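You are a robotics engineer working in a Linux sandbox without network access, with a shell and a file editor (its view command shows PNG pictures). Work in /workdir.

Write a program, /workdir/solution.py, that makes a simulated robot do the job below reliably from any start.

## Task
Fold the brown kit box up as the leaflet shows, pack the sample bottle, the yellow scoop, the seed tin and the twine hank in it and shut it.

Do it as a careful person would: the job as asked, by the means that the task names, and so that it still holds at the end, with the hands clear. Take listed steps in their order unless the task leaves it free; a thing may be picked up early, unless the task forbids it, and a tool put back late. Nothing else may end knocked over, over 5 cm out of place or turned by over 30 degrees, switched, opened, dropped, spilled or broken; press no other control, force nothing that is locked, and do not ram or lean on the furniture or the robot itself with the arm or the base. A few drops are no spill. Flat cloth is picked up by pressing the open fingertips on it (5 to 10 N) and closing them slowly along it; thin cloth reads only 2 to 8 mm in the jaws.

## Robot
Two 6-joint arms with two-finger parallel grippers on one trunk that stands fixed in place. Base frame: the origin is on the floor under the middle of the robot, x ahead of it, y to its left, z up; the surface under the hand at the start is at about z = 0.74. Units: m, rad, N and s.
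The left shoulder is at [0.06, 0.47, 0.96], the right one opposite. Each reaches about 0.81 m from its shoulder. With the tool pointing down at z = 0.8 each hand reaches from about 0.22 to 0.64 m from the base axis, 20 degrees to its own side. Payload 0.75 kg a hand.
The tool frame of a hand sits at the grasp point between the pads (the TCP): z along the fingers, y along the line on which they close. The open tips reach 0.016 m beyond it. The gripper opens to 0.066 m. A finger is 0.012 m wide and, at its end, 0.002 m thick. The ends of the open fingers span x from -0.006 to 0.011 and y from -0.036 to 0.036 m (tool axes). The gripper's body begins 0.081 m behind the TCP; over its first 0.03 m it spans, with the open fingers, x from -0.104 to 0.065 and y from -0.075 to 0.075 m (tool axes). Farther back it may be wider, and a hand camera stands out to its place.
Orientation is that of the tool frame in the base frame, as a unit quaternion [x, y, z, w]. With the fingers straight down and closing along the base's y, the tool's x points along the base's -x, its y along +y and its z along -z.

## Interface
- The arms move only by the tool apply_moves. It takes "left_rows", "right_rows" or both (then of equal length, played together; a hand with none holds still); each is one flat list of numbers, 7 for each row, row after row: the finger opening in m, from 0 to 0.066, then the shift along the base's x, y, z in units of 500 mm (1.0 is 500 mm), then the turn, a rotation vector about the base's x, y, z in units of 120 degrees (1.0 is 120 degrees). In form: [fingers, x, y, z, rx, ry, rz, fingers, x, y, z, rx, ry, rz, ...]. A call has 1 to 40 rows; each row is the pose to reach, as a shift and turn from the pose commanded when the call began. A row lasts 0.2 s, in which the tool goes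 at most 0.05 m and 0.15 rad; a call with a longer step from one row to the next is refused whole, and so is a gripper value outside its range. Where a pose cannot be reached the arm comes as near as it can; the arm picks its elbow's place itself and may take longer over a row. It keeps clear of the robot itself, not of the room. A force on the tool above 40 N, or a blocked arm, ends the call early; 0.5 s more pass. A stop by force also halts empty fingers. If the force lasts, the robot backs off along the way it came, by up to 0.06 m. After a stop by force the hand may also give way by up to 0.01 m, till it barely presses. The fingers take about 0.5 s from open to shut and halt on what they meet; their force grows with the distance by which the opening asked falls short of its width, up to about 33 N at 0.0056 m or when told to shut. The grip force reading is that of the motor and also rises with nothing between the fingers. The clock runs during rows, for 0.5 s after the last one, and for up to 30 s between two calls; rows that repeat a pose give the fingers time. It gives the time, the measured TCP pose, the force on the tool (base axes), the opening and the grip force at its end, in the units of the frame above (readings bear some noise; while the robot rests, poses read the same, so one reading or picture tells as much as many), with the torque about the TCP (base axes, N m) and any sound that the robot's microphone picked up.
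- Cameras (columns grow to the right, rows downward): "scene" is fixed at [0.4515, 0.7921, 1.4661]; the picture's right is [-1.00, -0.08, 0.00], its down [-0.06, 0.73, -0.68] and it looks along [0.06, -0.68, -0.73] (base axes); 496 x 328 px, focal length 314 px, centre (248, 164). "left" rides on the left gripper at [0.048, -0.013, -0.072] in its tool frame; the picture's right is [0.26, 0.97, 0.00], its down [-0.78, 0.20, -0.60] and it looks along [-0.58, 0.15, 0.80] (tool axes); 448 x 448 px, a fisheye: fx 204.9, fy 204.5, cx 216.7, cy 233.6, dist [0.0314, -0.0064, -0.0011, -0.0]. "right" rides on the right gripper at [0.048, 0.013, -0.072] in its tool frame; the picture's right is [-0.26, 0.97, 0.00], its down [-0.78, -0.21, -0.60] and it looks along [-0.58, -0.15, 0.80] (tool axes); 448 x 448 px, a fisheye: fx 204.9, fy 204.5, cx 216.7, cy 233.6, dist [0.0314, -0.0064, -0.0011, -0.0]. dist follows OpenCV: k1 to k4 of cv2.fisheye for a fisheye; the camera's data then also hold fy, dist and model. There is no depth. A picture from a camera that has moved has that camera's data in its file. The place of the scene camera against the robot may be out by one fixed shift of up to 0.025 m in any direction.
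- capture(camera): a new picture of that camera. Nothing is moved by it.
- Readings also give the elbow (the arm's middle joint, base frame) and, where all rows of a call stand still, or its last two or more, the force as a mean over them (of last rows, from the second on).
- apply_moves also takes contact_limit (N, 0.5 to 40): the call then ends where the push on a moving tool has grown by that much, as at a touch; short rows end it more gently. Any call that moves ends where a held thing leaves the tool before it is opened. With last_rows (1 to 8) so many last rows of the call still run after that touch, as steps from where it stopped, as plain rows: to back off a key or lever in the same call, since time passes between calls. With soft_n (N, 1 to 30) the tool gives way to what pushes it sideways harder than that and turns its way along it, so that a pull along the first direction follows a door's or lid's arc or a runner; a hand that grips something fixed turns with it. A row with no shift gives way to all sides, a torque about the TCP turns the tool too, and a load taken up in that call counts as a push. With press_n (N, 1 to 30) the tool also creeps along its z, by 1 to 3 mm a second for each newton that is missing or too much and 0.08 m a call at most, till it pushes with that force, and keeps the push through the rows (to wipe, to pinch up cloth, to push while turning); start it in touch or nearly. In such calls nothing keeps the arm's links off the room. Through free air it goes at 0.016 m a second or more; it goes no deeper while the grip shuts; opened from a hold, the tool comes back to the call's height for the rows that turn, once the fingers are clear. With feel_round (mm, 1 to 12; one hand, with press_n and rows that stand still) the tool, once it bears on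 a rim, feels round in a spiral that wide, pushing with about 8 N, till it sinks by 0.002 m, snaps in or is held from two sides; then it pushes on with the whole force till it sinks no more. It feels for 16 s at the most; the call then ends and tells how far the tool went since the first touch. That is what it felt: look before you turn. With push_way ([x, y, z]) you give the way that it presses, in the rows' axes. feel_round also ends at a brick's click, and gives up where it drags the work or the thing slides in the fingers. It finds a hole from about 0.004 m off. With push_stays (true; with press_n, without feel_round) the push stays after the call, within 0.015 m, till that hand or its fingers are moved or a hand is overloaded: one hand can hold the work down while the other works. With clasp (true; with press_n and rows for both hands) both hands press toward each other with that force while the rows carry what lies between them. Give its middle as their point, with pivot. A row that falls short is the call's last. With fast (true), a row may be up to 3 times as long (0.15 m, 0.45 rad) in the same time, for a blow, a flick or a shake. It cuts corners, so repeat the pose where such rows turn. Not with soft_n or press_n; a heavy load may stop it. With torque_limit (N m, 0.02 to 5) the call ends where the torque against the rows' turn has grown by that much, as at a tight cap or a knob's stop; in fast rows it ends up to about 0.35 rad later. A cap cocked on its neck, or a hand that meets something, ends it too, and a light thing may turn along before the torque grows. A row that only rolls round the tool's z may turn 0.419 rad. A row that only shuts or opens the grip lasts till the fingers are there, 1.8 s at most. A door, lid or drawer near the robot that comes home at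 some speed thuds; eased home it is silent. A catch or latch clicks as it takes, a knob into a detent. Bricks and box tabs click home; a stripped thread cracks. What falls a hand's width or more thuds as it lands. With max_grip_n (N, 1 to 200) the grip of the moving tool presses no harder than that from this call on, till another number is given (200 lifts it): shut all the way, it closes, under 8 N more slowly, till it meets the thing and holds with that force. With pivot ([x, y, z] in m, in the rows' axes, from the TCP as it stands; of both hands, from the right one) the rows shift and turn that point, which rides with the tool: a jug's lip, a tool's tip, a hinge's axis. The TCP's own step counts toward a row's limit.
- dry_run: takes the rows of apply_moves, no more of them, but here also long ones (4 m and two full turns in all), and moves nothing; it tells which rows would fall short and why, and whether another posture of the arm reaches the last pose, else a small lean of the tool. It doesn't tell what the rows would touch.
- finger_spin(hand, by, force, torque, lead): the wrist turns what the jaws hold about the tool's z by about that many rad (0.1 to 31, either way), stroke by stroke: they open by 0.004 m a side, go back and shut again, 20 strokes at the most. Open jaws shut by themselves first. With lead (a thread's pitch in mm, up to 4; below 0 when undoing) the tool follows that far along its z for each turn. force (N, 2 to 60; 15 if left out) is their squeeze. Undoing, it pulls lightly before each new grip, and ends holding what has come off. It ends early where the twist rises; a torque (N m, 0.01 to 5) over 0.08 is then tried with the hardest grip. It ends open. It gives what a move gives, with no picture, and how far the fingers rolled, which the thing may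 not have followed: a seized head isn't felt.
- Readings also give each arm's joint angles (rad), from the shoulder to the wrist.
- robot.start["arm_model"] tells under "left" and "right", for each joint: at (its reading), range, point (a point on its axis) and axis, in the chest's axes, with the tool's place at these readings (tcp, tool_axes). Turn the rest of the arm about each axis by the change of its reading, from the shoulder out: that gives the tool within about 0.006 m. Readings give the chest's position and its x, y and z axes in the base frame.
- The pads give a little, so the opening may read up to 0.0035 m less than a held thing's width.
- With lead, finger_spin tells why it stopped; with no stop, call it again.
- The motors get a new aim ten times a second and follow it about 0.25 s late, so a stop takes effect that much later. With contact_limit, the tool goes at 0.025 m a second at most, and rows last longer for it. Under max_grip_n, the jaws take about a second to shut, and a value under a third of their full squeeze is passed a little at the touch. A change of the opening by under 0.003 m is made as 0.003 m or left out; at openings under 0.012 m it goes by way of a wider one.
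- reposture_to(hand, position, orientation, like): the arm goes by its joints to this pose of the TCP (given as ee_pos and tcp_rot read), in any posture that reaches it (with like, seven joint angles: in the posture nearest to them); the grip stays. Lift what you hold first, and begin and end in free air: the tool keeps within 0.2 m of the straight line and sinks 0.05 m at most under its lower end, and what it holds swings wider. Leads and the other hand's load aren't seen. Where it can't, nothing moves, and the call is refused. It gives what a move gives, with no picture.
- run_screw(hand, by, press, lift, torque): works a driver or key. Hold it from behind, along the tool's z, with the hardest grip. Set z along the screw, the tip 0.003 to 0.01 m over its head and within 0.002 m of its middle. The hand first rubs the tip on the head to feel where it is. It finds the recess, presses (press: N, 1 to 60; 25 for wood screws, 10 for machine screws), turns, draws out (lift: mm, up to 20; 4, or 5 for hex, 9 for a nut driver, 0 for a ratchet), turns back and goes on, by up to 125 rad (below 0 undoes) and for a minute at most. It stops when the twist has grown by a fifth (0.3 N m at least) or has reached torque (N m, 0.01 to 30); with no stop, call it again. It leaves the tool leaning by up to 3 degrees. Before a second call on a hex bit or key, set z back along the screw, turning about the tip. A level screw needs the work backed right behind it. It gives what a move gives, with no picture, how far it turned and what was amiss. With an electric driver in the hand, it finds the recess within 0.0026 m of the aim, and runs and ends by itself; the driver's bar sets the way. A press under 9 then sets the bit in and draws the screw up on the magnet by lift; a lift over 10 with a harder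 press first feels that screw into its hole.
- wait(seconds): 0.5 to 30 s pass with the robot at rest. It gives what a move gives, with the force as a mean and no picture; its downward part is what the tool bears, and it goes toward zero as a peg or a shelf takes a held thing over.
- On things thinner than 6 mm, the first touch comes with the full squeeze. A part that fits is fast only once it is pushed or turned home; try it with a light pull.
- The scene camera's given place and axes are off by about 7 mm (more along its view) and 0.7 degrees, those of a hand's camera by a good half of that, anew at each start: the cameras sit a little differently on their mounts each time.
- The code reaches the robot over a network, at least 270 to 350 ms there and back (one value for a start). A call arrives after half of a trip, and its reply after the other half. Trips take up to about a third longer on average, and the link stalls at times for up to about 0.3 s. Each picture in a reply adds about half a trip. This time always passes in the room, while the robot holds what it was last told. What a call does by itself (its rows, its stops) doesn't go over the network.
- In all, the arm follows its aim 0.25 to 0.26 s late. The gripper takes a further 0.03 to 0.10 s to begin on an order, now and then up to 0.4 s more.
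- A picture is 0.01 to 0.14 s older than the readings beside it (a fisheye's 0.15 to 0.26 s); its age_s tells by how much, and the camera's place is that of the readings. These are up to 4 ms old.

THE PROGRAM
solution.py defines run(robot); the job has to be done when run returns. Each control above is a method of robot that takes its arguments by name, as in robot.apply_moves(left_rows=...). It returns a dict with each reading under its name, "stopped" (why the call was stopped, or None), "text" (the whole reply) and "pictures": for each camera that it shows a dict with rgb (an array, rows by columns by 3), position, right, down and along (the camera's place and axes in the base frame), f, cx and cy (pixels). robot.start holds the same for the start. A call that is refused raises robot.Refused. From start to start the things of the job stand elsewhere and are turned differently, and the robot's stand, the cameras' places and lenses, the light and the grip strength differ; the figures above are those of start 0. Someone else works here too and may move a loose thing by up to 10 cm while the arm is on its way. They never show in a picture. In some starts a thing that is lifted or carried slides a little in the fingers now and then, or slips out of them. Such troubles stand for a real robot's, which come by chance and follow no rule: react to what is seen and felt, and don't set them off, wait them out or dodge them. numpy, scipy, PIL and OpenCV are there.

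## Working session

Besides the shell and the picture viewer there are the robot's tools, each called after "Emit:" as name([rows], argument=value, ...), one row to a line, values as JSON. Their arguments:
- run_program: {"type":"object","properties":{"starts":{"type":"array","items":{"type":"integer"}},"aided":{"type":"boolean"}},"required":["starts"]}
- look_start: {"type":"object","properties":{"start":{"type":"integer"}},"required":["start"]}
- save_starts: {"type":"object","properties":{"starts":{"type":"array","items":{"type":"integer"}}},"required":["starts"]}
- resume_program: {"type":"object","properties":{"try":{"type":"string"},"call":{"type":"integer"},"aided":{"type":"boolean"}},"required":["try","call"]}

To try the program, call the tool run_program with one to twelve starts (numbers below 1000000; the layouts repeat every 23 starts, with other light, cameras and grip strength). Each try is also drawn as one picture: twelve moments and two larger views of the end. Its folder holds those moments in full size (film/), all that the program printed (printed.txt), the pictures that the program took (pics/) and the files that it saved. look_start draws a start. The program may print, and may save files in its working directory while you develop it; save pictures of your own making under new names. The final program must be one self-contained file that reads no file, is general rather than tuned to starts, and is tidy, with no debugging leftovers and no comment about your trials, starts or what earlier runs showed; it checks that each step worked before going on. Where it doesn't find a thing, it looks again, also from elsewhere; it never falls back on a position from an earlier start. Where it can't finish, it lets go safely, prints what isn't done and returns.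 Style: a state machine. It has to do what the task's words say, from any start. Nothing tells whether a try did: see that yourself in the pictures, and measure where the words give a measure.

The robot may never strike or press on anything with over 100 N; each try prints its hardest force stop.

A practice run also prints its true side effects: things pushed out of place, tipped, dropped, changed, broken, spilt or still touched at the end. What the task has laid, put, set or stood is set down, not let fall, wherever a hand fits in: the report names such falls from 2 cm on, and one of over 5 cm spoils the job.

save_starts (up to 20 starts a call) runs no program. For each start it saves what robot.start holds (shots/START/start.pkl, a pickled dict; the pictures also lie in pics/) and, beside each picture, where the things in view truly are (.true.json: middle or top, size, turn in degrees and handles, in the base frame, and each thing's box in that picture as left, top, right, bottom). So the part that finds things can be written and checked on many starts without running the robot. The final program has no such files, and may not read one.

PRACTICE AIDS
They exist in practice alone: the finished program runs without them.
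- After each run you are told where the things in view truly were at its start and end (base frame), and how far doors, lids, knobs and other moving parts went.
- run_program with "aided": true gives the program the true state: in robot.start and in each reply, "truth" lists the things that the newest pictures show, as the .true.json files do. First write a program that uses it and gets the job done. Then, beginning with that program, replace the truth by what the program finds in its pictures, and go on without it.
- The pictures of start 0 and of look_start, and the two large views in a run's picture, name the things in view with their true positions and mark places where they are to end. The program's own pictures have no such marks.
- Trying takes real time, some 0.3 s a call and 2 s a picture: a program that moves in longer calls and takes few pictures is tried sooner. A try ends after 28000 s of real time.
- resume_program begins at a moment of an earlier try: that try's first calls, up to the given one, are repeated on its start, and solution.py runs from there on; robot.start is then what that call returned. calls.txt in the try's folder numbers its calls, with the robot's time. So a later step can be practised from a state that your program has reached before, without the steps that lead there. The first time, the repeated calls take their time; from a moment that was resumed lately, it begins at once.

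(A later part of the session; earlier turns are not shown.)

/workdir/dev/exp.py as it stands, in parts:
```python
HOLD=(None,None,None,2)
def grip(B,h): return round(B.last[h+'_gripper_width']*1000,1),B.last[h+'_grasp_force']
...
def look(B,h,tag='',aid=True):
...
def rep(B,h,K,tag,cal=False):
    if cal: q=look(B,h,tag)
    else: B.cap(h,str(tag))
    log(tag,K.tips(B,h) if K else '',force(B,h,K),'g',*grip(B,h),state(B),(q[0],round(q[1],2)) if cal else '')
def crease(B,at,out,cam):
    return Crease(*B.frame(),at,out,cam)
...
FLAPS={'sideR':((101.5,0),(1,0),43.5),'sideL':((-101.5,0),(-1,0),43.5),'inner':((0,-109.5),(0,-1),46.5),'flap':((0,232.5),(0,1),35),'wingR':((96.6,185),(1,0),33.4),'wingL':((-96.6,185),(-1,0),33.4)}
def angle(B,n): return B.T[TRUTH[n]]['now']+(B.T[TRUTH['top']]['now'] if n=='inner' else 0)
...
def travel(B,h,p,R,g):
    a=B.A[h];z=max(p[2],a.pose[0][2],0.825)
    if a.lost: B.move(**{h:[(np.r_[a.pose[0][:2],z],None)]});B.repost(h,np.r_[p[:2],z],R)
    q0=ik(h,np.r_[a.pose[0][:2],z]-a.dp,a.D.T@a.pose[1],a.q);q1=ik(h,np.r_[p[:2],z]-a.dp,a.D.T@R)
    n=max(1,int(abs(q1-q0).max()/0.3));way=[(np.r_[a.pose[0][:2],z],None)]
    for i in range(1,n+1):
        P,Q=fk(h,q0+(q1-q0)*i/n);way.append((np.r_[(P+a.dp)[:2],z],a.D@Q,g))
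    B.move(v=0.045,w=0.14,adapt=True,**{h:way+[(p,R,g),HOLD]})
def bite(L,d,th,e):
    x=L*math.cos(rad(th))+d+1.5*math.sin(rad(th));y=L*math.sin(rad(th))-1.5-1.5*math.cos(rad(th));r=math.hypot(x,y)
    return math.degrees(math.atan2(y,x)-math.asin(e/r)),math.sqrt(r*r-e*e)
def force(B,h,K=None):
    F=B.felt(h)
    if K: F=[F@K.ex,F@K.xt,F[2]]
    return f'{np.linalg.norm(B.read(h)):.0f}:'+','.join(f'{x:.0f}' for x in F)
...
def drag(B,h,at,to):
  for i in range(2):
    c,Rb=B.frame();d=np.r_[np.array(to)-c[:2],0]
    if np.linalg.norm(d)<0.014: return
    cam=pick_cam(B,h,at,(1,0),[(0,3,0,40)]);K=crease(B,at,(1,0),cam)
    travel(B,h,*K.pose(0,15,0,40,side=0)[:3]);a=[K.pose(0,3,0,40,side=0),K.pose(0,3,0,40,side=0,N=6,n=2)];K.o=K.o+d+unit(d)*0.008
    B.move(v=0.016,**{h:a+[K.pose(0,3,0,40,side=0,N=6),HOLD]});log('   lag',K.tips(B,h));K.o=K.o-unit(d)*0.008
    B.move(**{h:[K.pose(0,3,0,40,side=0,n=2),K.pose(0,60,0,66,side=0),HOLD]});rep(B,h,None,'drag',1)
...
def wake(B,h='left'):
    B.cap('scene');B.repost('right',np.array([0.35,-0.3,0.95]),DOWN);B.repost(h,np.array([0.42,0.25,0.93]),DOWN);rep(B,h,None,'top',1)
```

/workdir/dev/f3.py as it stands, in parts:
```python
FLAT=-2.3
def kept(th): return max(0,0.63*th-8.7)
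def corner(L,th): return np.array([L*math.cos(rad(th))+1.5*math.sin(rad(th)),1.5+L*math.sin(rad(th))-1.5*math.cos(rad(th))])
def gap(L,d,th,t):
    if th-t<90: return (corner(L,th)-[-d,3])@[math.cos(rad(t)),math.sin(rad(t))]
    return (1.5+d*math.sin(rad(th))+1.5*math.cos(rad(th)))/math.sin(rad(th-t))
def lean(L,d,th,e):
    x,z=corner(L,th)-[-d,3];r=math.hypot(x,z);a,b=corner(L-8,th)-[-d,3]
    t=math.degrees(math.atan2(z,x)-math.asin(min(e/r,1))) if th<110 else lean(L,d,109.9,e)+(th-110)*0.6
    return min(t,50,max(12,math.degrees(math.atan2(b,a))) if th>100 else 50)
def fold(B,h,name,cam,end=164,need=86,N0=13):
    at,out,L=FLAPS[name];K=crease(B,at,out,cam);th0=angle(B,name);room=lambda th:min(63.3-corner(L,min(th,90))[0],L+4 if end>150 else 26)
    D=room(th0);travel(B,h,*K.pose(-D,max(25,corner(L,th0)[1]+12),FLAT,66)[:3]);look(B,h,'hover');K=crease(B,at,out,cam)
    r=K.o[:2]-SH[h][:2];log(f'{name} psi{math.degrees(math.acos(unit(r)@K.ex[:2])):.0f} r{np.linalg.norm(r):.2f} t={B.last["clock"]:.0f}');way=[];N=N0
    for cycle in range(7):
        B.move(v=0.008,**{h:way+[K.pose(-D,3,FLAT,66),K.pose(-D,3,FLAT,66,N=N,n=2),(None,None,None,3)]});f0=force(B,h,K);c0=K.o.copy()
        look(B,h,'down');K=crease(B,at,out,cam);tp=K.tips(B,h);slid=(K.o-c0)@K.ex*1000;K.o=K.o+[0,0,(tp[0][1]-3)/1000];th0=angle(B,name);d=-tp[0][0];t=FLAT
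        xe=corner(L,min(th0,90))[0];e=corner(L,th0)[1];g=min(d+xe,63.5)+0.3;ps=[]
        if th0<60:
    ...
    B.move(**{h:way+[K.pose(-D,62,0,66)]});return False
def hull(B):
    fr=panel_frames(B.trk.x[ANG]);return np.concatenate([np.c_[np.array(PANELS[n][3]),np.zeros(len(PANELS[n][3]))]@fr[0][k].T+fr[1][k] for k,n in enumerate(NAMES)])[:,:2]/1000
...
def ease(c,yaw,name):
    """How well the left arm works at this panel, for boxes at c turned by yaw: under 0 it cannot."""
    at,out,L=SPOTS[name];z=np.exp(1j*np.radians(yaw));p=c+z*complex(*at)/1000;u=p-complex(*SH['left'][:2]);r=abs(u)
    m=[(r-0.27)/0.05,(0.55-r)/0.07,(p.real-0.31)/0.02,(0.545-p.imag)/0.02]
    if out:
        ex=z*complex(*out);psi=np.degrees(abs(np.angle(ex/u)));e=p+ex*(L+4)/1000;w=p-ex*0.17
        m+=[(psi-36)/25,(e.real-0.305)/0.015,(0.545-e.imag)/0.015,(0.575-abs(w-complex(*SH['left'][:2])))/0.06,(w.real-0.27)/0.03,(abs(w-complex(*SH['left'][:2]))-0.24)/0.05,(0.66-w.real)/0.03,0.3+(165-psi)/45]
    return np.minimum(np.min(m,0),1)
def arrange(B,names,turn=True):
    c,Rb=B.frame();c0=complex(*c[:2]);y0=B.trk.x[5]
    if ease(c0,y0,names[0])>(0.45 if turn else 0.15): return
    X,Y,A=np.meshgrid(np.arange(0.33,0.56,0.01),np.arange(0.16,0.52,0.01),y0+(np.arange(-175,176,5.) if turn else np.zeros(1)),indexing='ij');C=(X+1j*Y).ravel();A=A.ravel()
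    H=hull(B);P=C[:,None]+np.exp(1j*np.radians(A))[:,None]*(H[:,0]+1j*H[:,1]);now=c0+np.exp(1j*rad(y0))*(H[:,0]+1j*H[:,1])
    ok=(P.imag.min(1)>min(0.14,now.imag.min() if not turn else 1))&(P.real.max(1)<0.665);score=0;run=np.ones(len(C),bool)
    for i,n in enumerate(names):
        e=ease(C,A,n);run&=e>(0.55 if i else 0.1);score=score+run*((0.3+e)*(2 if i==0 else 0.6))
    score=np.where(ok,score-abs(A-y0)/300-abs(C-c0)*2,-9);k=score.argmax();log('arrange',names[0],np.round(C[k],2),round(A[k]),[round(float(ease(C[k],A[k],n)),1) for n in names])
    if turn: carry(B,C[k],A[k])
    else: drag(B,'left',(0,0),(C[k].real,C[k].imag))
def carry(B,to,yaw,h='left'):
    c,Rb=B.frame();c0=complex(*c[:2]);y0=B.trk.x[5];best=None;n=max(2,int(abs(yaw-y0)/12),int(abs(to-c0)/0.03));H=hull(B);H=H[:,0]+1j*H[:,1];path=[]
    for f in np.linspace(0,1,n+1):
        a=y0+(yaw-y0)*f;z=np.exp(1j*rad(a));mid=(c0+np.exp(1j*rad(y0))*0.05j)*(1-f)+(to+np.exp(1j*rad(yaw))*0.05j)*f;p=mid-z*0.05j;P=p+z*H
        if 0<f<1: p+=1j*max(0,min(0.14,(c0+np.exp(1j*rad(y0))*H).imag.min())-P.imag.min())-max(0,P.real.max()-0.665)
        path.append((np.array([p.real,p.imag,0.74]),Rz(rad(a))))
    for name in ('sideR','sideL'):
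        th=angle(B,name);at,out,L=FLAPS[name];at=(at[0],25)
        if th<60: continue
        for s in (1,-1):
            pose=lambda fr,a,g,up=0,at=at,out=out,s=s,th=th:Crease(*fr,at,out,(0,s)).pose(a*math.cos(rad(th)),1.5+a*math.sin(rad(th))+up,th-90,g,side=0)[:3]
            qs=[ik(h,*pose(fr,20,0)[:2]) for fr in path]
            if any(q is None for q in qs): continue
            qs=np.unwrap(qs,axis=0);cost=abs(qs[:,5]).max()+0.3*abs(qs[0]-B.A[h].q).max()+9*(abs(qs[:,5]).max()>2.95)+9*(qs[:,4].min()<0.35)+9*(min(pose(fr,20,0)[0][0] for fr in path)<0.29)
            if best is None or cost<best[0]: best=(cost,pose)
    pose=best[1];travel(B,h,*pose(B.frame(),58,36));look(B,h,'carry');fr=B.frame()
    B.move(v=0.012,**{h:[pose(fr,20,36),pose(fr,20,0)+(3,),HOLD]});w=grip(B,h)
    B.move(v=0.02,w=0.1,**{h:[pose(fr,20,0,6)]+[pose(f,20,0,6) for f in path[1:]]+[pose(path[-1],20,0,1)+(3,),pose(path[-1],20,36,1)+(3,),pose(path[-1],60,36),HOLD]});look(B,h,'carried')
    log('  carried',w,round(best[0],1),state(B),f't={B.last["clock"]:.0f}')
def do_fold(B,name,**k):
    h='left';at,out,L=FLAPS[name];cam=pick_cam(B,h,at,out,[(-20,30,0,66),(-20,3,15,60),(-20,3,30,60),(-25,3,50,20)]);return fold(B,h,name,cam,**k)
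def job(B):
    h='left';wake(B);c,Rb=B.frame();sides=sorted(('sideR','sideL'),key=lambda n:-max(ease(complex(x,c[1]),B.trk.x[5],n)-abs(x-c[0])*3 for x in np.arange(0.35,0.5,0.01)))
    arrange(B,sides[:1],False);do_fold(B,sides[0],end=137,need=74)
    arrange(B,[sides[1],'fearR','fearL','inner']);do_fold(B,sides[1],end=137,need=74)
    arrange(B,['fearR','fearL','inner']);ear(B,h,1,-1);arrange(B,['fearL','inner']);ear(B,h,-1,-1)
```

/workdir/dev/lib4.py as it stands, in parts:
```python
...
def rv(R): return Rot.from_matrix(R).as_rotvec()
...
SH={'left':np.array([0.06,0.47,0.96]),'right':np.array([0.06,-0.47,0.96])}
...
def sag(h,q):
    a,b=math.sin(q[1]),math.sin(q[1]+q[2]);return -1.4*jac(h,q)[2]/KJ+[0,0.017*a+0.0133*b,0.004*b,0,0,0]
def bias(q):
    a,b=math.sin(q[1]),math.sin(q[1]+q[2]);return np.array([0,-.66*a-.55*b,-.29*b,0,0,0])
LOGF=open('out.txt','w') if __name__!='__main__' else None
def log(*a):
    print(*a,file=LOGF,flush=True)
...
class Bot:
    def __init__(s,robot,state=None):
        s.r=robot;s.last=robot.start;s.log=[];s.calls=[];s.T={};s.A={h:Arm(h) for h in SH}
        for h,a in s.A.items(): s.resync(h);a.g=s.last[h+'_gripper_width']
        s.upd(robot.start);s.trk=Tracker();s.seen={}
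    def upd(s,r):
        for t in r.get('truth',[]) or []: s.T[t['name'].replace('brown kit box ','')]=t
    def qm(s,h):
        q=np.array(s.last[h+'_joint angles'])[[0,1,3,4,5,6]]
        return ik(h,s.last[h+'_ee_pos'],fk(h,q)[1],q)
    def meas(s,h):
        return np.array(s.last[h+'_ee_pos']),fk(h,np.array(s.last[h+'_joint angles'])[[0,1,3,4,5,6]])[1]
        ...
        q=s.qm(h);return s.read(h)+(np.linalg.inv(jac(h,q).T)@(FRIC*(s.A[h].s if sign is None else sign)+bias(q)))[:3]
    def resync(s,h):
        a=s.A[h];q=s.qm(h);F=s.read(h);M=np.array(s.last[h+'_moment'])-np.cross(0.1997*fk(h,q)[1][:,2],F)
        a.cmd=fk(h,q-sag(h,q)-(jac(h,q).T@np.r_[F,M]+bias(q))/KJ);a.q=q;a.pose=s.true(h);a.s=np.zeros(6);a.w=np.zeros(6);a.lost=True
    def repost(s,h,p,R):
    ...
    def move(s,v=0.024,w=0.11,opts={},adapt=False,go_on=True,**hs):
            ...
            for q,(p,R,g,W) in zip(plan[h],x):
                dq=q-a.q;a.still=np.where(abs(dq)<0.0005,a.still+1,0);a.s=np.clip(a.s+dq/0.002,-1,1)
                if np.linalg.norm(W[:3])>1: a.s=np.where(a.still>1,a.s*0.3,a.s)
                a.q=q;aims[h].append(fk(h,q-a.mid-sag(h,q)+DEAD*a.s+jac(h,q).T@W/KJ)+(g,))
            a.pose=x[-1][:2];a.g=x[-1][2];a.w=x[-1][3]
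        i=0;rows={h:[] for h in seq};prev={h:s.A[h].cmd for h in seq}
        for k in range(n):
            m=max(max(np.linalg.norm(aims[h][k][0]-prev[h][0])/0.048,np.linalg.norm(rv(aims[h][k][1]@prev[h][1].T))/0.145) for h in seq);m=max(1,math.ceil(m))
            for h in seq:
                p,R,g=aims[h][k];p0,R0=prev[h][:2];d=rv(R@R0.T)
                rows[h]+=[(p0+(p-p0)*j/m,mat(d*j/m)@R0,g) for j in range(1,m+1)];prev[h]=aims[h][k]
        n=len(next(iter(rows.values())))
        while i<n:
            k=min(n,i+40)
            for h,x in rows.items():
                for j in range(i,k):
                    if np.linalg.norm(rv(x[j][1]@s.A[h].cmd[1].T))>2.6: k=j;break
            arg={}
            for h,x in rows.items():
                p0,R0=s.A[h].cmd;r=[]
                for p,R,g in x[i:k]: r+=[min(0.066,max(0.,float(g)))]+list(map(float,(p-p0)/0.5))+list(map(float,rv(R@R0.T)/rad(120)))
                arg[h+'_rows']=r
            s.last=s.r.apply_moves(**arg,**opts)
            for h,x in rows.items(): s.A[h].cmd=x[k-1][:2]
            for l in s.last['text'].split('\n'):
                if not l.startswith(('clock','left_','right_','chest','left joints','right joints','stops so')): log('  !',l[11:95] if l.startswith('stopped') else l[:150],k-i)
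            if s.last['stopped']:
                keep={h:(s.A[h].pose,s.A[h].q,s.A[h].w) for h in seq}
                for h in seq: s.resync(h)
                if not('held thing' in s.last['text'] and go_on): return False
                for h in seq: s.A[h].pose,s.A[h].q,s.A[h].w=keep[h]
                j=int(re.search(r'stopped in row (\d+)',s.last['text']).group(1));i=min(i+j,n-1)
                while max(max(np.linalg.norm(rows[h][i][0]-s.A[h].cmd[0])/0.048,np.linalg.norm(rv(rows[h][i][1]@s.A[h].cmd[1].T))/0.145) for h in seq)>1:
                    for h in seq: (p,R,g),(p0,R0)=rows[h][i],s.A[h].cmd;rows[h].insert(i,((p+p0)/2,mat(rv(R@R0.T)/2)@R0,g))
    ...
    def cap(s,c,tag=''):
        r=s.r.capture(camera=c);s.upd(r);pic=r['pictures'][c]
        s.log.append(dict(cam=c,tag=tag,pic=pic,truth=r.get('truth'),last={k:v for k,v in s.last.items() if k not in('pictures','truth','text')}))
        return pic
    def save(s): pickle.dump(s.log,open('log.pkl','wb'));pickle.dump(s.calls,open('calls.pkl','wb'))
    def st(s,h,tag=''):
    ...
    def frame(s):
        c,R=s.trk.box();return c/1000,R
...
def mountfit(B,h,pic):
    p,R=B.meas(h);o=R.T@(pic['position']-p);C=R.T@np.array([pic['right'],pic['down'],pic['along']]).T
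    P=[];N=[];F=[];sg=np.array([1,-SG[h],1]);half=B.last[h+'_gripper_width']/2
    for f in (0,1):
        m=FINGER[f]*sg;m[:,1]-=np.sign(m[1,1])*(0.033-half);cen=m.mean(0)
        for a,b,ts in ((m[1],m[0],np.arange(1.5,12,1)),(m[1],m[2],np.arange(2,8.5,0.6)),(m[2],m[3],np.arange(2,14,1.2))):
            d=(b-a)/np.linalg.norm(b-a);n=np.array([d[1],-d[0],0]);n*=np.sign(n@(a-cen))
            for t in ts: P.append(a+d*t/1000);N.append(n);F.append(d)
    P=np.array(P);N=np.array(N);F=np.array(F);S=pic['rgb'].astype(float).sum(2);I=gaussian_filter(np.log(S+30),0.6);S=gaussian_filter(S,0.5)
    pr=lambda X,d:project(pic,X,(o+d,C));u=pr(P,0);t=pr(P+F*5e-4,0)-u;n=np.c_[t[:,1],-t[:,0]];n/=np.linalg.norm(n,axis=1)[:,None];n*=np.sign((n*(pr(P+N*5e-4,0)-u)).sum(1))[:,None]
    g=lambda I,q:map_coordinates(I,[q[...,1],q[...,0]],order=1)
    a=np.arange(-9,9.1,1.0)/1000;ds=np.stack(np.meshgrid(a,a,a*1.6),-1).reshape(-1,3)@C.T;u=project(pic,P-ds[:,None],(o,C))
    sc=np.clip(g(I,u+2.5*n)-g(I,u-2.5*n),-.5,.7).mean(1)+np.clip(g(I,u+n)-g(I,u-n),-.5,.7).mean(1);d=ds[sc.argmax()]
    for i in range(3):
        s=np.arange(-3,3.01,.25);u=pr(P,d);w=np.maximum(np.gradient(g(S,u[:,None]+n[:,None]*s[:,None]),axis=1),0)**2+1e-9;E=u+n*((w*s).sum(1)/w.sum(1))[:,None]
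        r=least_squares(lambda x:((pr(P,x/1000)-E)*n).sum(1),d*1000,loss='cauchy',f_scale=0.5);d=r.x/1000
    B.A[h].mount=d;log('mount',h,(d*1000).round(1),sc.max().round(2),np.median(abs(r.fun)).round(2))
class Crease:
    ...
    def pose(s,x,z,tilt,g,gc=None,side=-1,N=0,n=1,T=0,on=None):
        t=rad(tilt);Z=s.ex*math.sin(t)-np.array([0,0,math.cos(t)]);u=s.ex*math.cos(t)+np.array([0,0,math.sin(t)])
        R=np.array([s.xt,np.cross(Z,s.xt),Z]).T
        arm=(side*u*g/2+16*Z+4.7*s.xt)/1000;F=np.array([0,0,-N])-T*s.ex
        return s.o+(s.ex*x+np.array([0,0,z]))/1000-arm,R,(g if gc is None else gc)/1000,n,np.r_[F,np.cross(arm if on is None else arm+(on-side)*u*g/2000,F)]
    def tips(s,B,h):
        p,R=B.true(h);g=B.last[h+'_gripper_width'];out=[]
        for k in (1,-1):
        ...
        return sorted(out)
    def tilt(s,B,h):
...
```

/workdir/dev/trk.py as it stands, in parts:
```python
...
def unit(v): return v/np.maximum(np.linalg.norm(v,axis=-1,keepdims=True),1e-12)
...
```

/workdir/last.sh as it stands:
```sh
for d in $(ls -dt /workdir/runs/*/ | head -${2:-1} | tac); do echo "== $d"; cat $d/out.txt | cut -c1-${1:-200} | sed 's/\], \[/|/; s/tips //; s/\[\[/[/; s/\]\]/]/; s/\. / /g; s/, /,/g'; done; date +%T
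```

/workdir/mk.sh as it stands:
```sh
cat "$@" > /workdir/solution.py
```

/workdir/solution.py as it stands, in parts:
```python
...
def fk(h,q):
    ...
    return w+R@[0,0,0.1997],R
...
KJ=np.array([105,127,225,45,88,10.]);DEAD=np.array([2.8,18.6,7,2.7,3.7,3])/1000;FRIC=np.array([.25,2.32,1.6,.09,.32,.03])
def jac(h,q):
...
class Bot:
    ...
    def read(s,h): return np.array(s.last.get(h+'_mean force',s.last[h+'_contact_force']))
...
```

```bash
cd /workdir && bash last.sh 170 4
```

```text
== /workdir/runs/034_start17/
mount left [ 2.7 -1  -0.9] 1.37 0.17
top  7:1,-1,8 g 65.9 0.0 box 467,322,0 29 t0  (242,0.84)
sideL psi119 r0.37 t=9
  0.0 I[-18.7,2.5] s-0 17:1,-1,19 [4.5,15.2] -> 28 30.5 (58.6,8.0) 26:2,1,18 [-21.8,1.2] 17 
  10.2 I[-21.3,2.6] s2 18:-0,-1,20 [6.7] -> 62 61.0 (51.3,0.0) 26:3,3,17 [-23.3,-0.6] 33 
  23.9 I[-22.3,2.7] s-2 15:2,6,16 [0.1,8.0] -> 137 127.5 (11.3,0.0) 10:-8,-4,8 [-27.1,-2.6] 49 
  set 67.2
  67.2 I[-25.6,2.4] s0 17:5,5,18 [] -> 137 138.1 (15.4,3.8) 11:-1,-2,10 [-27.1,-2.2] 50 
  set 75.8
arrange sideR (0.43+0.33j) 54 [1.0,1.0,1.0,-1.0]
  carried (1.9,31.4) 0.6 box 434,328,1 54 t0 siL=74.6 feL=-1.0 beL=-1.0 t=76
sideR psi62 r0.44 t=80
  -0.1 I[-20.7,0.8] s-1 21:1,-6,22 [4.0,12.4] -> 28 30.4 (59.4,5.0) 19:-3,8,25 [-24.0,3.9] 17 
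  11.2 I[-20.7,1.0] s-0 25:-10,12,22 [0.6,8.6] -> 62 64.7 (49.1,1.4) 29:-4,6,25 [-26.3,1.0] 33 
  ! row 25 (left hand): the held thing left the tool; the commanded pose is now the meas 25
  24.0 I[-23.0,0.9] s-0 18:-2,2,20 [2.0,6.4] -> 137 138.1 (11.9,3.7) 14:2,3,16 [-25.7,-3.0] 49 
  set 77.2
ear  6:-0,0,1 g 62.6 0.2 box 435,327,1 54 t0 siR=77.2 (68,0.64)
   90  11:4,-1,7 g 31.9 1.8 box 405,378,1 18 t0 siR=79.6 feR=29.6 
   in  7:-2,-1,8 g 4.6 12.4 box 459,470,0 -33 t0 feR=46.0 siL=74.5 
   free  8:-1,0,-1 g 43.2 0.1 box 460,471,1 -33 t0 siR=76.7 feR=30.9 (213,0.81)
ear  7:2,0,-2 g 62.6 0.0 box 460,471,1 -33 t0  (123,0.87)
   90  19:-1,-3,17 g 30.8 0.0 box 469,512,0 -10 t0 inn=1.4 siR=76.6 siL=92.1 feL=45.1 
  ! row 10 (left hand): the held thing left the tool; the commanded pose is now the meas 10
   in  9:-6,-2,8 g 2.7 5.1 box 471,516,1 -11 t0 inn=1.3 siL=78.4 feL=108.9 
   free  10:-1,-1,0 g 42.9 0.0 box 472,518,1 -12 t0 siL=75.6 feL=59.7 (176,0.84)
== /workdir/runs/034_start6/
mount left [ 2.3 -1.6 -0 ] 1.38 0.23
top  16:12,-9,1 g 65.9 0.2 box 433,147,0 20 t0  (220,0.91)
arrange sideR (0.36+0.16j) 20 [0.8]
   lag [-16.9,2.0|23.6,2.1]
drag  8:1,0,0 g 65.5 0.2 box 364,160,0 15 t0  (110,0.92)
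sideR psi50 r0.49 t=17
  0.0 I[-18.7,2.0] s0 20:-6,5,21 [3.0,6.7,12.7] -> 28 3.8 (51.4,0.1) 20:3,5,20 [-16.0,2.0] 18 
  3.8 I[-12.3,2.8] s-6 19:-7,6,20 [0.1,3.6,11.0] -> 28 26.3 (49.1,6.2) 19:1,8,21 [-8.8,1.4] 18 
  8.7 I[-12.8,2.7] s-5 19:-1,2,21 [1.2,4.8] -> 62 58.3 (45.4,5.6) 32:3,8,28 [-6.8,3.8] 42 
  25.5 I[-16.1,2.8] s-8 22:-10,10,21 [0.0,0.0,5.8] -> 62 62.7 (41.8,1.3) 20:4,6,22 [-10.1,2.2] 27 
  23.8 I[-17.3,3.0] s-6 21:1,-1,22 [0.0,0.0,1.1,6.0] -> 62 62.8 (39.9,2.1) 18:3,10,22 [-8.4,2.3] 29 
  25.3 I[-15.9,2.8] s-7 18:-5,6,18 [0.0,0.1,0.1,8.5] -> 62 62.5 (41.6,2.9) 21:5,6,22 [-7.6,2.2] 27 
  26.1 I[-17.0,3.5] s-6 19:0,-0,21 [0.0,0.0,0.1,2.6] -> 62 63.1 (39.7,3.3) 20:4,9,24 [-7.3,1.6] 28 
arrange sideL (0.42+0.32j) 49 [1.0,1.0,1.0,-0.9]
  carried (0.0,16.5) 1.0 box 310,148,1 13 t0 siR=26.6 t=130
  ! left hand out of reach,approached as far as the arm can: row 13 (row 13: the arm would meet the robot's body; short by 0.016 m and 0.035 rad) 17
  ! row 14 (left hand): the arm was blocked (arm near the robot's body); the commanded p 17
sideL psi101 r0.38 t=134
  ! left hand out of reach,approached as far as the arm can: row 5 (row 5: the arm would meet the robot's body; short by 0.008 m and 0.017 rad) 17
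  0.0 I[-56.8,50.4] s-0 7:-1,-3,7 [0.1,0.1,0.1,0.1] -> 28 0.0 (50.8,0.0) 12:-0,-1,-0 [-53.3,42.6] 23 
  0.0 I[-55.8,94.5] s0 4:-1,-3,3 [0.0,0.2,0.0,0.0] -> 28 0.0 (51.7,0.1) 14:0,0,1 [-55.0,41.3] 22 
  0.0 I[-55.6,138.1] s-0 4:1,3,4 [0.1,0.0,0.1,0.1] -> 28 0.0 (51.7,0.0) 11:-1,-2,1 [-56.0,40.9] 22 
  0.0 I[-56.5,180.6] s0 7:-1,-4,7 [0.1,0.0,0.1,0.1] -> 28 0.0 (51.7,0.1) 14:-1,-0,2 [-56.9,38.7] 22 
  0.0 I[-55.9,222.5] s-0 4:0,4,3 [0.0,0.1,0.1,0.0] -> 28 0.0 (51.0,0.2) 15:-1,-1,-0 [-58.6,38.1] 22 
  0.0 I[-56.0,264.3] s-0 4:1,5,1 [0.1,0.0,0.1,0.1] -> 28 0.0 (51.4,0.0) 17:-1,0,1 [-59.3,38.4] 22 
  0.0 I[-57.0,306.2] s0 9:2,9,-2 [0.0,0.1,0.0,0.1] -> 28 0.0 (51.0,0.1) 20:-1,-1,1 [-59.9,37.7] 22 
:2],z],None)]});B.repost(h,np.r_[p[:2],z],R)
                                                             ~~~~~~~~^^^^^^^^^^^^^^^^^^^^
  File "solution.py",line 76,in repost
    a=s.A[h];q=ik(h,p-a.dp,a.D.T@R);c=fk(h,q-sag(h,q))
                                             ~~~^^^^^
  File "solution.py",line 44,in sag
    a,b=math.sin(q[1]),math.sin(q[1]+q[2]);return -1.4*jac(h,q)[2]/KJ+[0,0.017*a+0.0133*b,0.004*b,0,0,0]
                 ~^^^
TypeError: 'NoneType' object is not subscriptable

== /workdir/runs/034_start1/
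mount left [0.2 0.8 4.9] 1.36 0.27
top  6:1,-2,7 g 66.0 0.0 box 434,327,0 26 t0  (235,0.88)
arrange sideL (0.46+0.33j) 26 [1.0]
   lag [-25.1,2.5|14.5,2.2]
drag  9:-2,1,-0 g 66.0 0.1 box 464,327,1 27 t0  (115,0.97)
sideL psi122 r0.37 t=17
  0.0 I[-17.8,2.5] s-0 21:6,8,20 [3.6,14.5] -> 28 0.1 (53.1,0.0) 32:4,6,22 [-16.4,2.2] 18 
  0.1 I[-19.4,2.5] s0 21:2,3,23 [6.1,14.6] -> 28 7.3 (58.7,0.6) 23:-1,2,16 [-19.3,2.4] 17 
  ! row 14 (left hand): the force on the tool passed its limit at 40 N (the readings are 15
  7.3 I[-20.1,2.5] s0 19:-1,-5,20 [3.8,11.4] -> 62 18.1 (60.4,0.1) 12:-8,-8,3 [-20.4,2.8] 25 STOP
  18.1 I[-21.5,2.7] s-8 18:1,2,20 [0.0,7.5] -> 62 64.1 (49.2,3.5) 32:8,4,20 [-22.5,2.0] 28 
  22.8 I[-19.5,2.9] s-9 19:1,4,20 [0.0,7.5] -> 62 68.7 (45.9,2.2) 32:7,5,21 [-19.6,2.3] 25 
  34.2 I[-17.1,2.8] s-11 18:1,3,19 [0.0,1.1,2.3,1.8] -> 62 80.9 (35.3,0.0) 27:1,4,19 [-17.5,2.5] 20 
  40.7 I[-26.6,3.6] s-2 19:-3,-2,20 [0.0,0.1,0.5,0.3] -> 137 148.5 (12.5,16.9) 24:3,6,22 [-24.2,1.3] 49 
  set 81.1
arrange sideR (0.44+0.33j) 61 [1.0,1.0,1.0,-1.2]
  carried (2.0,29.2) 0.4 box 441,329,1 59 t0 siL=80.2 feL=-21.3 beL=-21.3 t=123
sideR psi66 r0.44 t=126
  0.0 I[-19.2,1.7] s-0 18:-1,5,19 [7.8,14.0] -> 28 28.7 (60.1,7.9) 20:4,7,23 [-20.3,4.2] 17 
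  7.5 I[-17.8,1.6] s-3 20:-2,7,21 [5.5] -> 62 57.8 (49.5,0.9) 28:3,2,24 [-20.1,5.3] 37 
  25.6 I[0.9,17.5] s-17 6:2,-4,5 [0.4,0.2,0.2,0.0] -> 62 24.8 (23.4,0.0) 6:1,-1,0 [11.5,12.3] 46 
  24.8 I[-12.6,31.5] s-4 3:0,-2,3 [0.1,0.0,0.1,0.1] -> 62 24.8 (34.0,0.2) 6:-0,-1,1 [-3.4,9.6] 33 
  24.8 I[-16.4,46.6] s-0 8:-2,8,4 [0.1,0.0,0.1,0.1] -> 62 24.8 (38.6,0.0) 5:0,-1,1 [-7.9,8.7] 31 
  24.8 I[-16.6,61.8] s-0 8:-4,7,4 [0.1,0.1,0.1,0.1] -> 62 24.8 (38.6,0.1) 5:-0,-1,1 [-8.2,9.0] 31 
  24.8 I[-15.6,76.2] s0 5:-1,5,5 [0.0,0.0,0.0,0.0] -> 62 24.8 (37.6,0.1) 5:0,-2,-1 [-7.6,6.7] 31 
ear  7:0,-1,1 g 62.0 0.0 box 427,310,1 58 t0 siR=24.8 siL=79.9 (128,0.74)
   90  5:-2,0,-1 g 31.0 0.0 box 427,310,1 58 t0  
   in  6:4,-1,-2 g 2.0 0.0 box 427,310,1 58 t0  
   free  9:-1,1,-1 g 43.6 0.1 box 427,310,1 58 t0  (109,0.96)
ear  5:-2,1,0 g 62.4 0.2 box 427,310,1 58 t0  (76,0.95)
   90  10:5,-2,6 g 31.0 0.0 box 465,338,1 53 t0 siL=33.8 feL=-2.7 beL=-3.0 
   in  4:3,-1,2 g 1.3 0.0 box 465,337,1 53 t0 siL=31.0 feL=-2.4 beL=-2.7 
   free  9:-1,1,-0 g 43.6 0.1 box 455,334,1 51 t0 siL=52.7 feL=-5.8 beL=-6.4 (93,0.99)
== /workdir/runs/034_start0/
mount left [-0.1 -0.4 -4.5] 1.29 0.3
top  5:2,-1,6 g 66.0 0.0 box 470,252,0 -11 t0  (224,0.9)
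sideL psi158 r0.37 t=10
  0.0 I[-17.6,1.7] s-0 18:4,1,20 [2.2,9.6,19.7] -> 28 7.3 (50.8,0.1) 26:2,2,18 [-13.5,1.6] 19 
  7.3 I[-18.0,1.6] s0 24:7,5,24 [1.6,10.0] -> 62 18.4 (47.2,0.1) 26:3,2,16 [-16.0,0.2] 38 
  18.4 I[-17.8,1.8] s-7 22:-2,-2,23 [0.0,8.6] -> 62 22.6 (42.8,0.0) 23:-0,1,15 [-14.6,0.3] 30 
  16.9 I[-21.9,1.8] s-2 23:4,2,24 [0.1,8.8] -> 62 49.3 (48.8,1.3) 29:3,4,19 [-18.1,0.5] 30 
  21.4 I[-22.2,2.0] s-1 26:5,2,28 [0.1,6.9] -> 137 126.9 (8.2,0.1) 16:1,0,16 [-16.2,-0.4] 50 
  set 68.0
  68.0 I[-24.7,1.9] s0 20:2,2,21 [] -> 137 138.4 (13.4,2.2) 25:12,4,17 [-22.1,-0.7] 50 
  set 75.9
arrange sideR (0.43+0.31j) 56 [1.0,1.0,1.0,-1.1]
  carried (1.8,32.7) 1.0 box 428,311,1 55 t0 siL=74.4 feL=-1.1 beL=-1.2 t=104
sideR psi65 r0.43 t=108
  0.0 I[-20.5,0.7] s-0 17:-1,4,18 [12.8] -> 28 30.3 (62.0,4.8) 21:4,3,24 [-23.1,5.1] 16 
  8.0 I[-18.3,0.5] s-1 17:-1,2,19 [13.0] -> 62 11.0 (49.6,0.1) 29:1,-2,25 [-22.8,5.2] 36 
  11.0 I[-18.5,0.2] s-6 18:-2,6,19 [12.8] -> 62 10.4 (47.4,0.0) 28:-0,-1,24 [-23.7,5.4] 34 
  10.4 I[-18.0,0.2] s-6 21:4,-6,21 [7.6] -> 62 59.4 (48.8,0.1) 28:1,2,24 [-23.3,5.5] 34 
  28.3 I[-18.5,0.5] s-5 19:2,-3,20 [0.0,2.9,3.6,4.0] -> 62 81.7 (38.8,0.1) 33:-7,3,29 [-21.3,5.1] 25 
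  40.9 I[-27.0,1.1] s2 17:-2,4,19 [0.0,0.0,0.8,1.0] -> 137 149.6 (12.0,17.2) 21:-6,-5,20 [-27.9,3.7] 49 
  set 79.8
ear  6:0,-1,0 g 62.0 0.0 box 422,302,1 57 t0 siR=79.8 feR=-18.9 beR=-18.8 siL=74.2 (128,0.75)
   90  7:-2,1,10 g 31.2 0.0 box 417,299,0 55 t0 siR=82.5 feR=88.9 beR=-13.6 
   in  12:2,-2,13 g 3.0 4.1 box 412,303,1 55 t0 siR=76.3 feR=127.9 
   free  8:-1,1,0 g 43.8 0.1 box 412,306,1 56 t0 feR=68.4 beL=-1.1 (84,0.76)
ear  6:0,-0,-0 g 62.8 0.0 box 412,306,1 56 t0  (64,0.97)
   90  11:1,-2,12 g 31.0 0.0 box 403,318,0 63 t0 feR=68.3 siL=82.5 feL=83.0 
   in  10:-3,3,11 g 2.8 4.0 box 398,319,1 62 t0 feR=68.2 siL=72.2 feL=123.4 
   free  8:-1,1,0 g 43.6 0.0 box 393,320,1 61 t0 feL=66.3 (67,0.85)
04:15:19
```

```bash
cd /workdir && python3 - <<'E'
import pickle,numpy as np,cv2
ims=[]
for d,sel in (('034_start17',None),('034_start0',None)):
    L=pickle.load(open(f'runs/{d}/log.pkl','rb'));i0=[i for i,l in enumerate(L) if l['tag']=='ear'][0]
    for l in L[i0:i0+4]:
        im=cv2.resize(l['pic']['rgb'][::-1,::-1,::-1],(400,400),interpolation=cv2.INTER_AREA);cv2.putText(im,l['tag'],(3,15),0,0.5,(0,255,0),1);ims.append(im)
cv2.imwrite('v/a.png',np.vstack([np.hstack(ims[i:i+4]) for i in (0,4)]))
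L=pickle.load(open('runs/034_start1/log.pkl','rb'))
for l in L:
    if 130<l['last']['clock']<160 and 'x' in l: print(l['last']['clock'],l['tag'],l['x'][:6].round(1),l['x'][-12:-6].round(1),l['last']['left_ee_pos'])
E
sed -n '68,84p' runs/034_start1/calls.txt | tr '\n' ';'
```

```text
140.9 down [439.  327.1 740.    0.   -0.   58.9] [ 0.7  1.1 -0.4 -1.1 -0.4 -0.1] [0.5026, 0.424, 0.7567]
152.9 down [429.9 312.9 740.   -0.   -0.   58.8] [ 0.7  1.4 -0.5 -1.  -0.4  0.2] [0.5134, 0.4184, 0.7736]
68 129.6 s apply_moves;69 129.9 s capture;70 131.7 s apply_moves;71 133.6 s apply_moves;72 136.4 s apply_moves;73 136.7 s capture;74 140.9 s apply_moves;75 141.2 s capture;76 143.2 s apply_moves;77 147.0 s apply_moves;78 147.4 s capture;79 152.9 s apply_moves;80 153.2 s capture;81 155.0 s apply_moves;82 156.4 s apply_moves;83 157.8 s apply_moves;84 159.3 s apply_moves;
```

View /workdir/v/a.png

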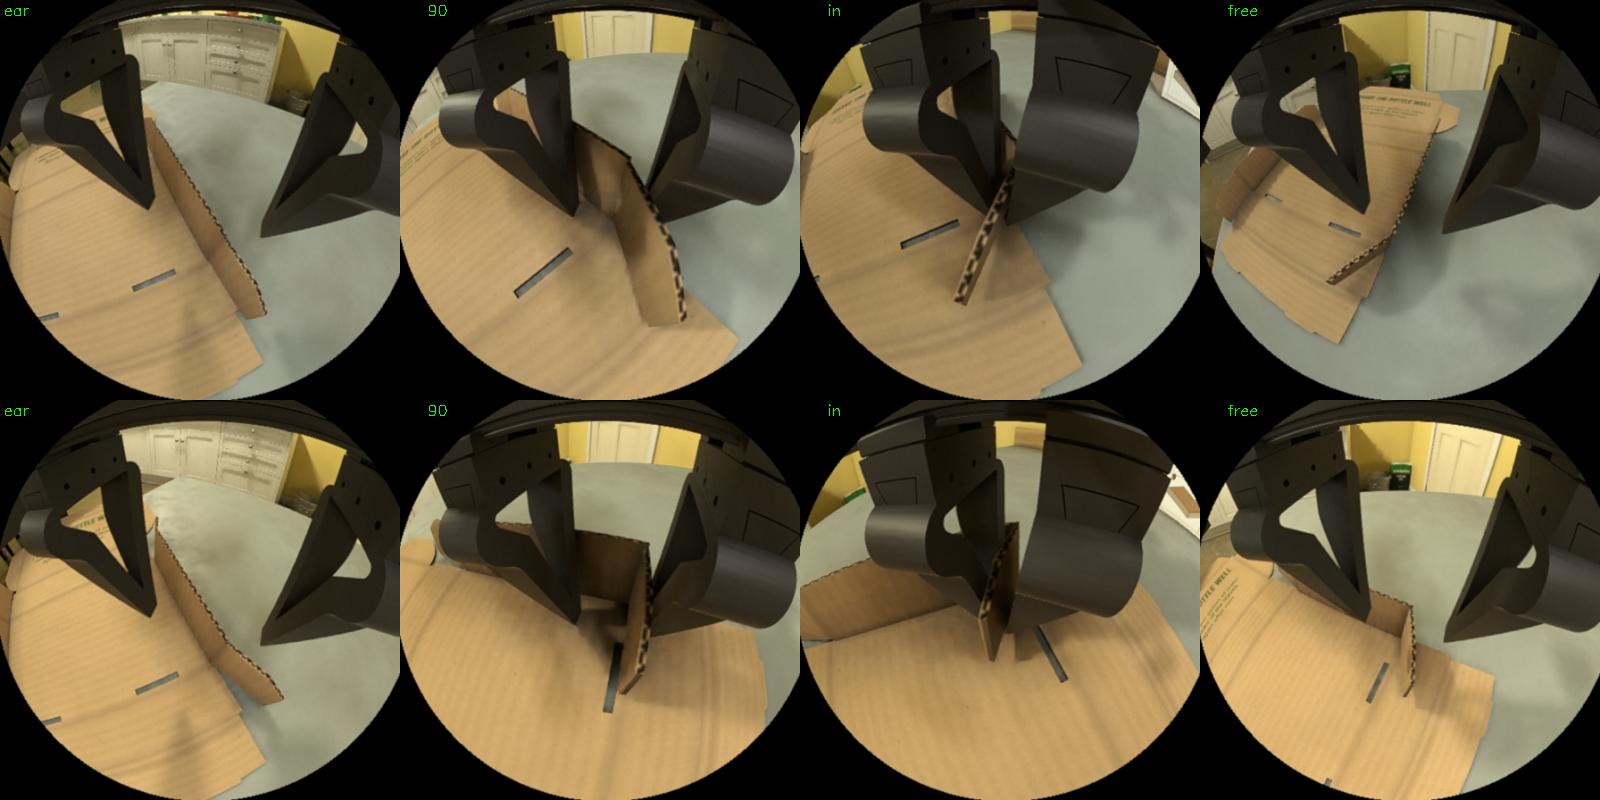

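```bash
cd /workdir && cat > /tmp/p.py <<'E'
__name__='__main__'
exec(open('solution.py').read())
for d in ('034_start1','034_start0','034_start6'):
    C=pickle.load(open(f'runs/{d}/calls.pkl','rb'));h='left';out=[]
    for i,c in enumerate(C):
        q=c['q'];m=fk(h,q+c['e']);p=fk(h,q);err=(m[0]-p[0])*1000
        if d=='034_start1' and 42<i<54: print(i,err.round(0),(c['e']*1000).round(0),c['F'])
    q=C[47]['q'];J=jac(h,q);print((J@(J.T@np.r_[0,0,-13,0,0,0]/KJ)*1000).round(0),(J@DEAD*1000).round(0))
E
python3 /tmp/p.py; tail -5 runs/034_start1/printed.txt | cut -c1-300
```

```text
43 [-1.  1. -0.] [ 1. -1.  3. -5.  2.  4.] None
44 [-0. -1.  1.] [ -1.  -7.   7.  11. -11.  -6.] None
45 [-1. -0. -0.] [ 2. -2.  4. -2. -2.  4.] None
46 [1. 1. 0.] [-0.  1. -1. -4. -0.  7.] None
47 [ 0. -5.  1.] [ 6. -4. -7. 21. -2.  5.] None
48 [14.  1. 17.] [  1. -18. -40. -16.  27.  58.] None
49 [ 5. -4.  4.] [  9.  10. -35.  -5.  32.  55.] None
50 [ 5. -4.  4.] [ 10.   8. -33.  -6.  30.  58.] None
51 [ 5. -4.  4.] [ 10.   7. -32.  -5.  31.  57.] None
52 [ 5. -5.  4.] [ 10.  10. -35.  -4.  35.  59.] None
53 [ 5. -7.  6.] [  3. -18.  -6.   7. -19.   5.] None
[-13.   3. -23.   2.  52.  12.] [-7.  2. -9. 11. 23.  4.]
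[-13.   4. -22.   9.  52.  11.] [-7.  2. -9. 11. 24.  4.]
[ -5.  10. -17.  46.  21.   1.] [-4.  5. -9. 26. 14.  2.]
```

```bash
cd /workdir
python3 - <<'E'
s=open('dev/lib4.py').read()
s=s.replace("""    def resync(s,h):
        a=s.A[h];q=s.qm(h);F=s.read(h);M=np.array(s.last[h+'_moment'])-np.cross(0.1997*fk(h,q)[1][:,2],F)
        a.cmd=fk(h,q-sag(h,q)-(jac(h,q).T@np.r_[F,M]+bias(q))/KJ);a.q=q;""","""    def guess(s,h):
        q=s.qm(h);F=s.read(h);M=np.array(s.last[h+'_moment'])-np.cross(0.1997*fk(h,q)[1][:,2],F)
        return fk(h,q-sag(h,q)-(jac(h,q).T@np.r_[F,M]+bias(q))/KJ)
    def resync(s,h):
        a=s.A[h];q=s.qm(h);a.cmd=s.guess(h);a.q=q;""")
s=s.replace("""            i=k
        for h in seq:""","""            i=k
            for h in seq:
                a=s.A[h];p,R=s.guess(h);m=s.meas(h);off=np.linalg.norm(p-a.cmd[0])*1000,np.linalg.norm(rv(R@a.cmd[1].T))*1000
                s.texts.append((s.last['clock'],h,np.round(off),np.round([np.linalg.norm(m[0]-a.cmd[0])*1000,np.linalg.norm(rv(m[1]@a.cmd[1].T))*1000]),s.last['text']))
                if off[0]>18: log('  ! rebased',np.round(off));a.cmd=(p,R)
        for h in seq:""")
s=s.replace("s.log=[];s.calls=[]","s.log=[];s.texts=[];s.calls=[]")
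s=s.replace("r=s.r.capture(camera=c);s.upd(r);","r=s.r.capture(camera=c);s.texts.append((r.get('clock'),c,None,None,r['text']));s.upd(r);")
s=s.replace("pickle.dump(s.calls,open('calls.pkl','wb'))","pickle.dump(s.calls,open('calls.pkl','wb'));pickle.dump(s.texts,open('texts.pkl','wb'))")
s=s.replace("def log(*a):","DETF=open('det.txt','w') if __name__!='__main__' else None\ndef det(*a): print(*a,file=DETF,flush=True)\ndef log(*a):\n    det(*a)")
s=s.replace("log('  !',l[11:95] if l.startswith('stopped') else l[:150],k-i)","(det if 'held thing' in l else log)('  !',l[11:70] if l.startswith('stopped') else l[:150],k-i)")
open('dev/lib4.py','w').write(s)
s=open('dev/f3.py').read()
i=s.index('def fold(');j=s.index('def hull(')
s=s[:i]+'''SQUEEZE={'sid':12,'win':12,'fla':17,'inn':14}
def fold(B,h,name,cam,end=164,need=86,N=14):
    at,out,L=FLAPS[name];K=crease(B,at,out,cam);th0=angle(B,name);room=lambda th:min(63.3-corner(L,min(th,90))[0],L+4 if end>150 else 26);P=SQUEEZE[name[:3]]
    D=room(th0);travel(B,h,*K.pose(-D,max(25,corner(L,th0)[1]+12),FLAT,66)[:3]);look(B,h,'hover');K=crease(B,at,out,cam)
    r=K.o[:2]-SH[h][:2];line=f'{name} psi{math.degrees(math.acos(unit(r)@K.ex[:2])):.0f} r{np.linalg.norm(r):.2f}';det(line);way=[];t0=B.last['clock']
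    for cycle in range(8):
        B.move(v=0.008,**{h:way+[K.pose(-D,3,FLAT,66),K.pose(-D,3,FLAT,66,N=N,n=2),(None,None,None,3)]});f0=force(B,h,K);c0=K.o.copy()
        look(B,h,'down');K=crease(B,at,out,cam);tp=K.tips(B,h);slid=(K.o-c0)@K.ex*1000;th0=angle(B,name);d=-tp[0][0];t=FLAT;line+=f' {th0:.0f}'
        if abs(tp[0][1]-3)>5 or d<5:
            line+=' miss';det('  miss',tp);D=room(th0);way=[K.pose(-D,corner(L,th0)[1]+12,FLAT,66,n=4)];continue
        K.o=K.o+[0,0,(tp[0][1]-3)/1000];B.var=(B.var+1)%4 if not cycle else (B.var+1+(cycle%2)*2)%4;drift=0.25*(B.var%2);cap=B.var>1
        xe=corner(L,min(th0,90))[0];e=corner(L,th0)[1];g=min(d+xe,63.5)+0.3;ps=[]
        if th0<12:
            for i in range(4):
                g-=3.1
                B.move(**{h:[K.pose(-d,3,t,d+xe,g,N=N,T=4),HOLD]});w,f=grip(B,h);ps.append(f)
                if f>(P-2 if th0<2 else 4): break
                t+=0.4
            d=min(d,w-xe+1+f/15)
        else: g=grip(B,h)[0]
        full=th0>5 and bite(L,d,97,min(e,25))[0]<=50;line+=f" {'Z' if full else 'A' if th0<2 else 'B'}{B.var}"
        top=end if full else 28 if th0<2 else 45 if th0<6 else 58;th=th0-(2.5 if th0>=12 else 0);up=[];off=t-lean(L,d,th0,e) if th0<60 else 0
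        while th<top:
            th=min(top,th+(2.5 if th<min(th0+25,50) else 4.5 if th<70 else 7));t=lean(L,d,th,e)+off*max(0,1-(th-th0)/70) if th0<60 else min(FLAT+(th-th0),lean(L,d,th,0))
            G=gap(L,d,th,t);sq=np.interp(th,[20,60,100],[P/4.5,P/6.5,2.5])+(3 if cap and th<65 else 0)
            if (th0>=2 or cap) and G-g<sq: g-=max(3.1,sq-(G-g));d-=0.5*(th<70)
            x=-d-(drift*min(th-th0,45) if th0<35 else 0);up.append((th,t,G,x,K.pose(x,3,t,G,max(g,0),N=N,T=np.interp(th,[0,60,130,160],[4,5,5,1]))))
        rows=[u[4] for u in up];ok=B.move(opts=dict(max_grip_n=P if cap else 200),**{h:rows[:1]+[HOLD]*(th0>=12)+rows[1:]+[HOLD]*int(full)});B.cap(h);a=(angle(B,name),grip(B,h),force(B,h,K),K.tips(B,h)[0],round(K.tilt(B,h)));way=[];low=kept(top)
        line+=f'>{a[0]:.0f}'+'!'*int(a[0]<top-12)
        if ok:
            for th,t,G,_,_ in up[-2::-1]:
                if th<low-2: break
                if th<70 and len(way)%2==0 and th>low+8: way.append(None);continue
                if G-g>np.interp(th-low,[0,15],[4.5,5.5]): g+=max(3.1,G-g-3)
                way.append(K.pose(x,3,t,G,g,N=N,T=min(3,(th-low)/4)))
            way=[w for w in way if w]
        else: t=K.tilt(B,h);G=grip(B,h)[0]
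        way+=[K.pose(x,3,t,G,min(66,G+5),N=N/2,n=2)];D=room(low)-x-d-0.5*(top-th0)*0
        det(f'  {th0:.1f} v{B.var} I{tp[0]} s{slid:.0f} {f0}',ps,'->',top,*a,'' if ok else 'STOP')
        if full:
            G=min(66,d+max(0,corner(L,low)[0])+12);B.move(opts=dict(max_grip_n=200),**{h:way+[K.pose(x,6,max(low-90,FLAT),G,n=2),K.pose(x,62,0,G),HOLD]});look(B,h,'free');th0=angle(B,name);way=[];K=crease(B,at,out,cam);D=room(th0)
            if th0>=need: break
            way=[K.pose(-D,58,FLAT,66,n=3)]
        else:
            B.move(opts=dict(max_grip_n=200),**{h:way+[K.pose(x,6,max(FLAT,t-6),66,n=2),K.pose(x,8,FLAT,66,n=2),HOLD]});look(B,h,'up');K=crease(B,at,out,cam);th0=angle(B,name);D=room(th0);way=[K.pose(-D,8,FLAT,66,n=2)]
    else: B.move(**{h:way+[K.pose(-D,62,0,66)]})
    log(line,f'= {th0:.0f} in {B.last["clock"]-t0:.0f}s');return th0>=need
'''+s[j:]
s=s.replace("log('arrange'","det('arrange'").replace("log('  carried'","det('  carried'")
i=s.index('def job(')
s=s[:i]+'''def job(B):
    h='left';wake(B);c,Rb=B.frame();B.var=int(c[0]*1000)%4;sides=sorted(('sideR','sideL'),key=lambda n:-max(ease(complex(x,c[1]),B.trk.x[5],n)-abs(x-c[0])*3 for x in np.arange(0.35,0.5,0.01)))
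    todo=sides+['wingR','wingL','flap','inner']
    for i,n in enumerate(todo):
        arrange(B,todo[i:] if i else todo[:1],i>0)
        if not do_fold(B,n,**(dict(end=140,need=72) if i<2 else dict(end=164,need=60))) and not i: return
'''
open('dev/f3.py','w').write(s)
s=open('dev/exp.py').read()
s=s.replace("    log(tag,K.tips(B,h) if K","    (det if tag in('top','drag') else log)(tag,K.tips(B,h) if K").replace("log('   lag'","det('   lag'")
open('dev/exp.py','w').write(s)
E
sed -i "s/log('mount'/det('mount'/" dev/lib4.py; bash mk.sh dev/lib4.py dev/trk.py dev/exp.py dev/f3.py && python3 -m py_compile solution.py
```

```text
(no output)
```

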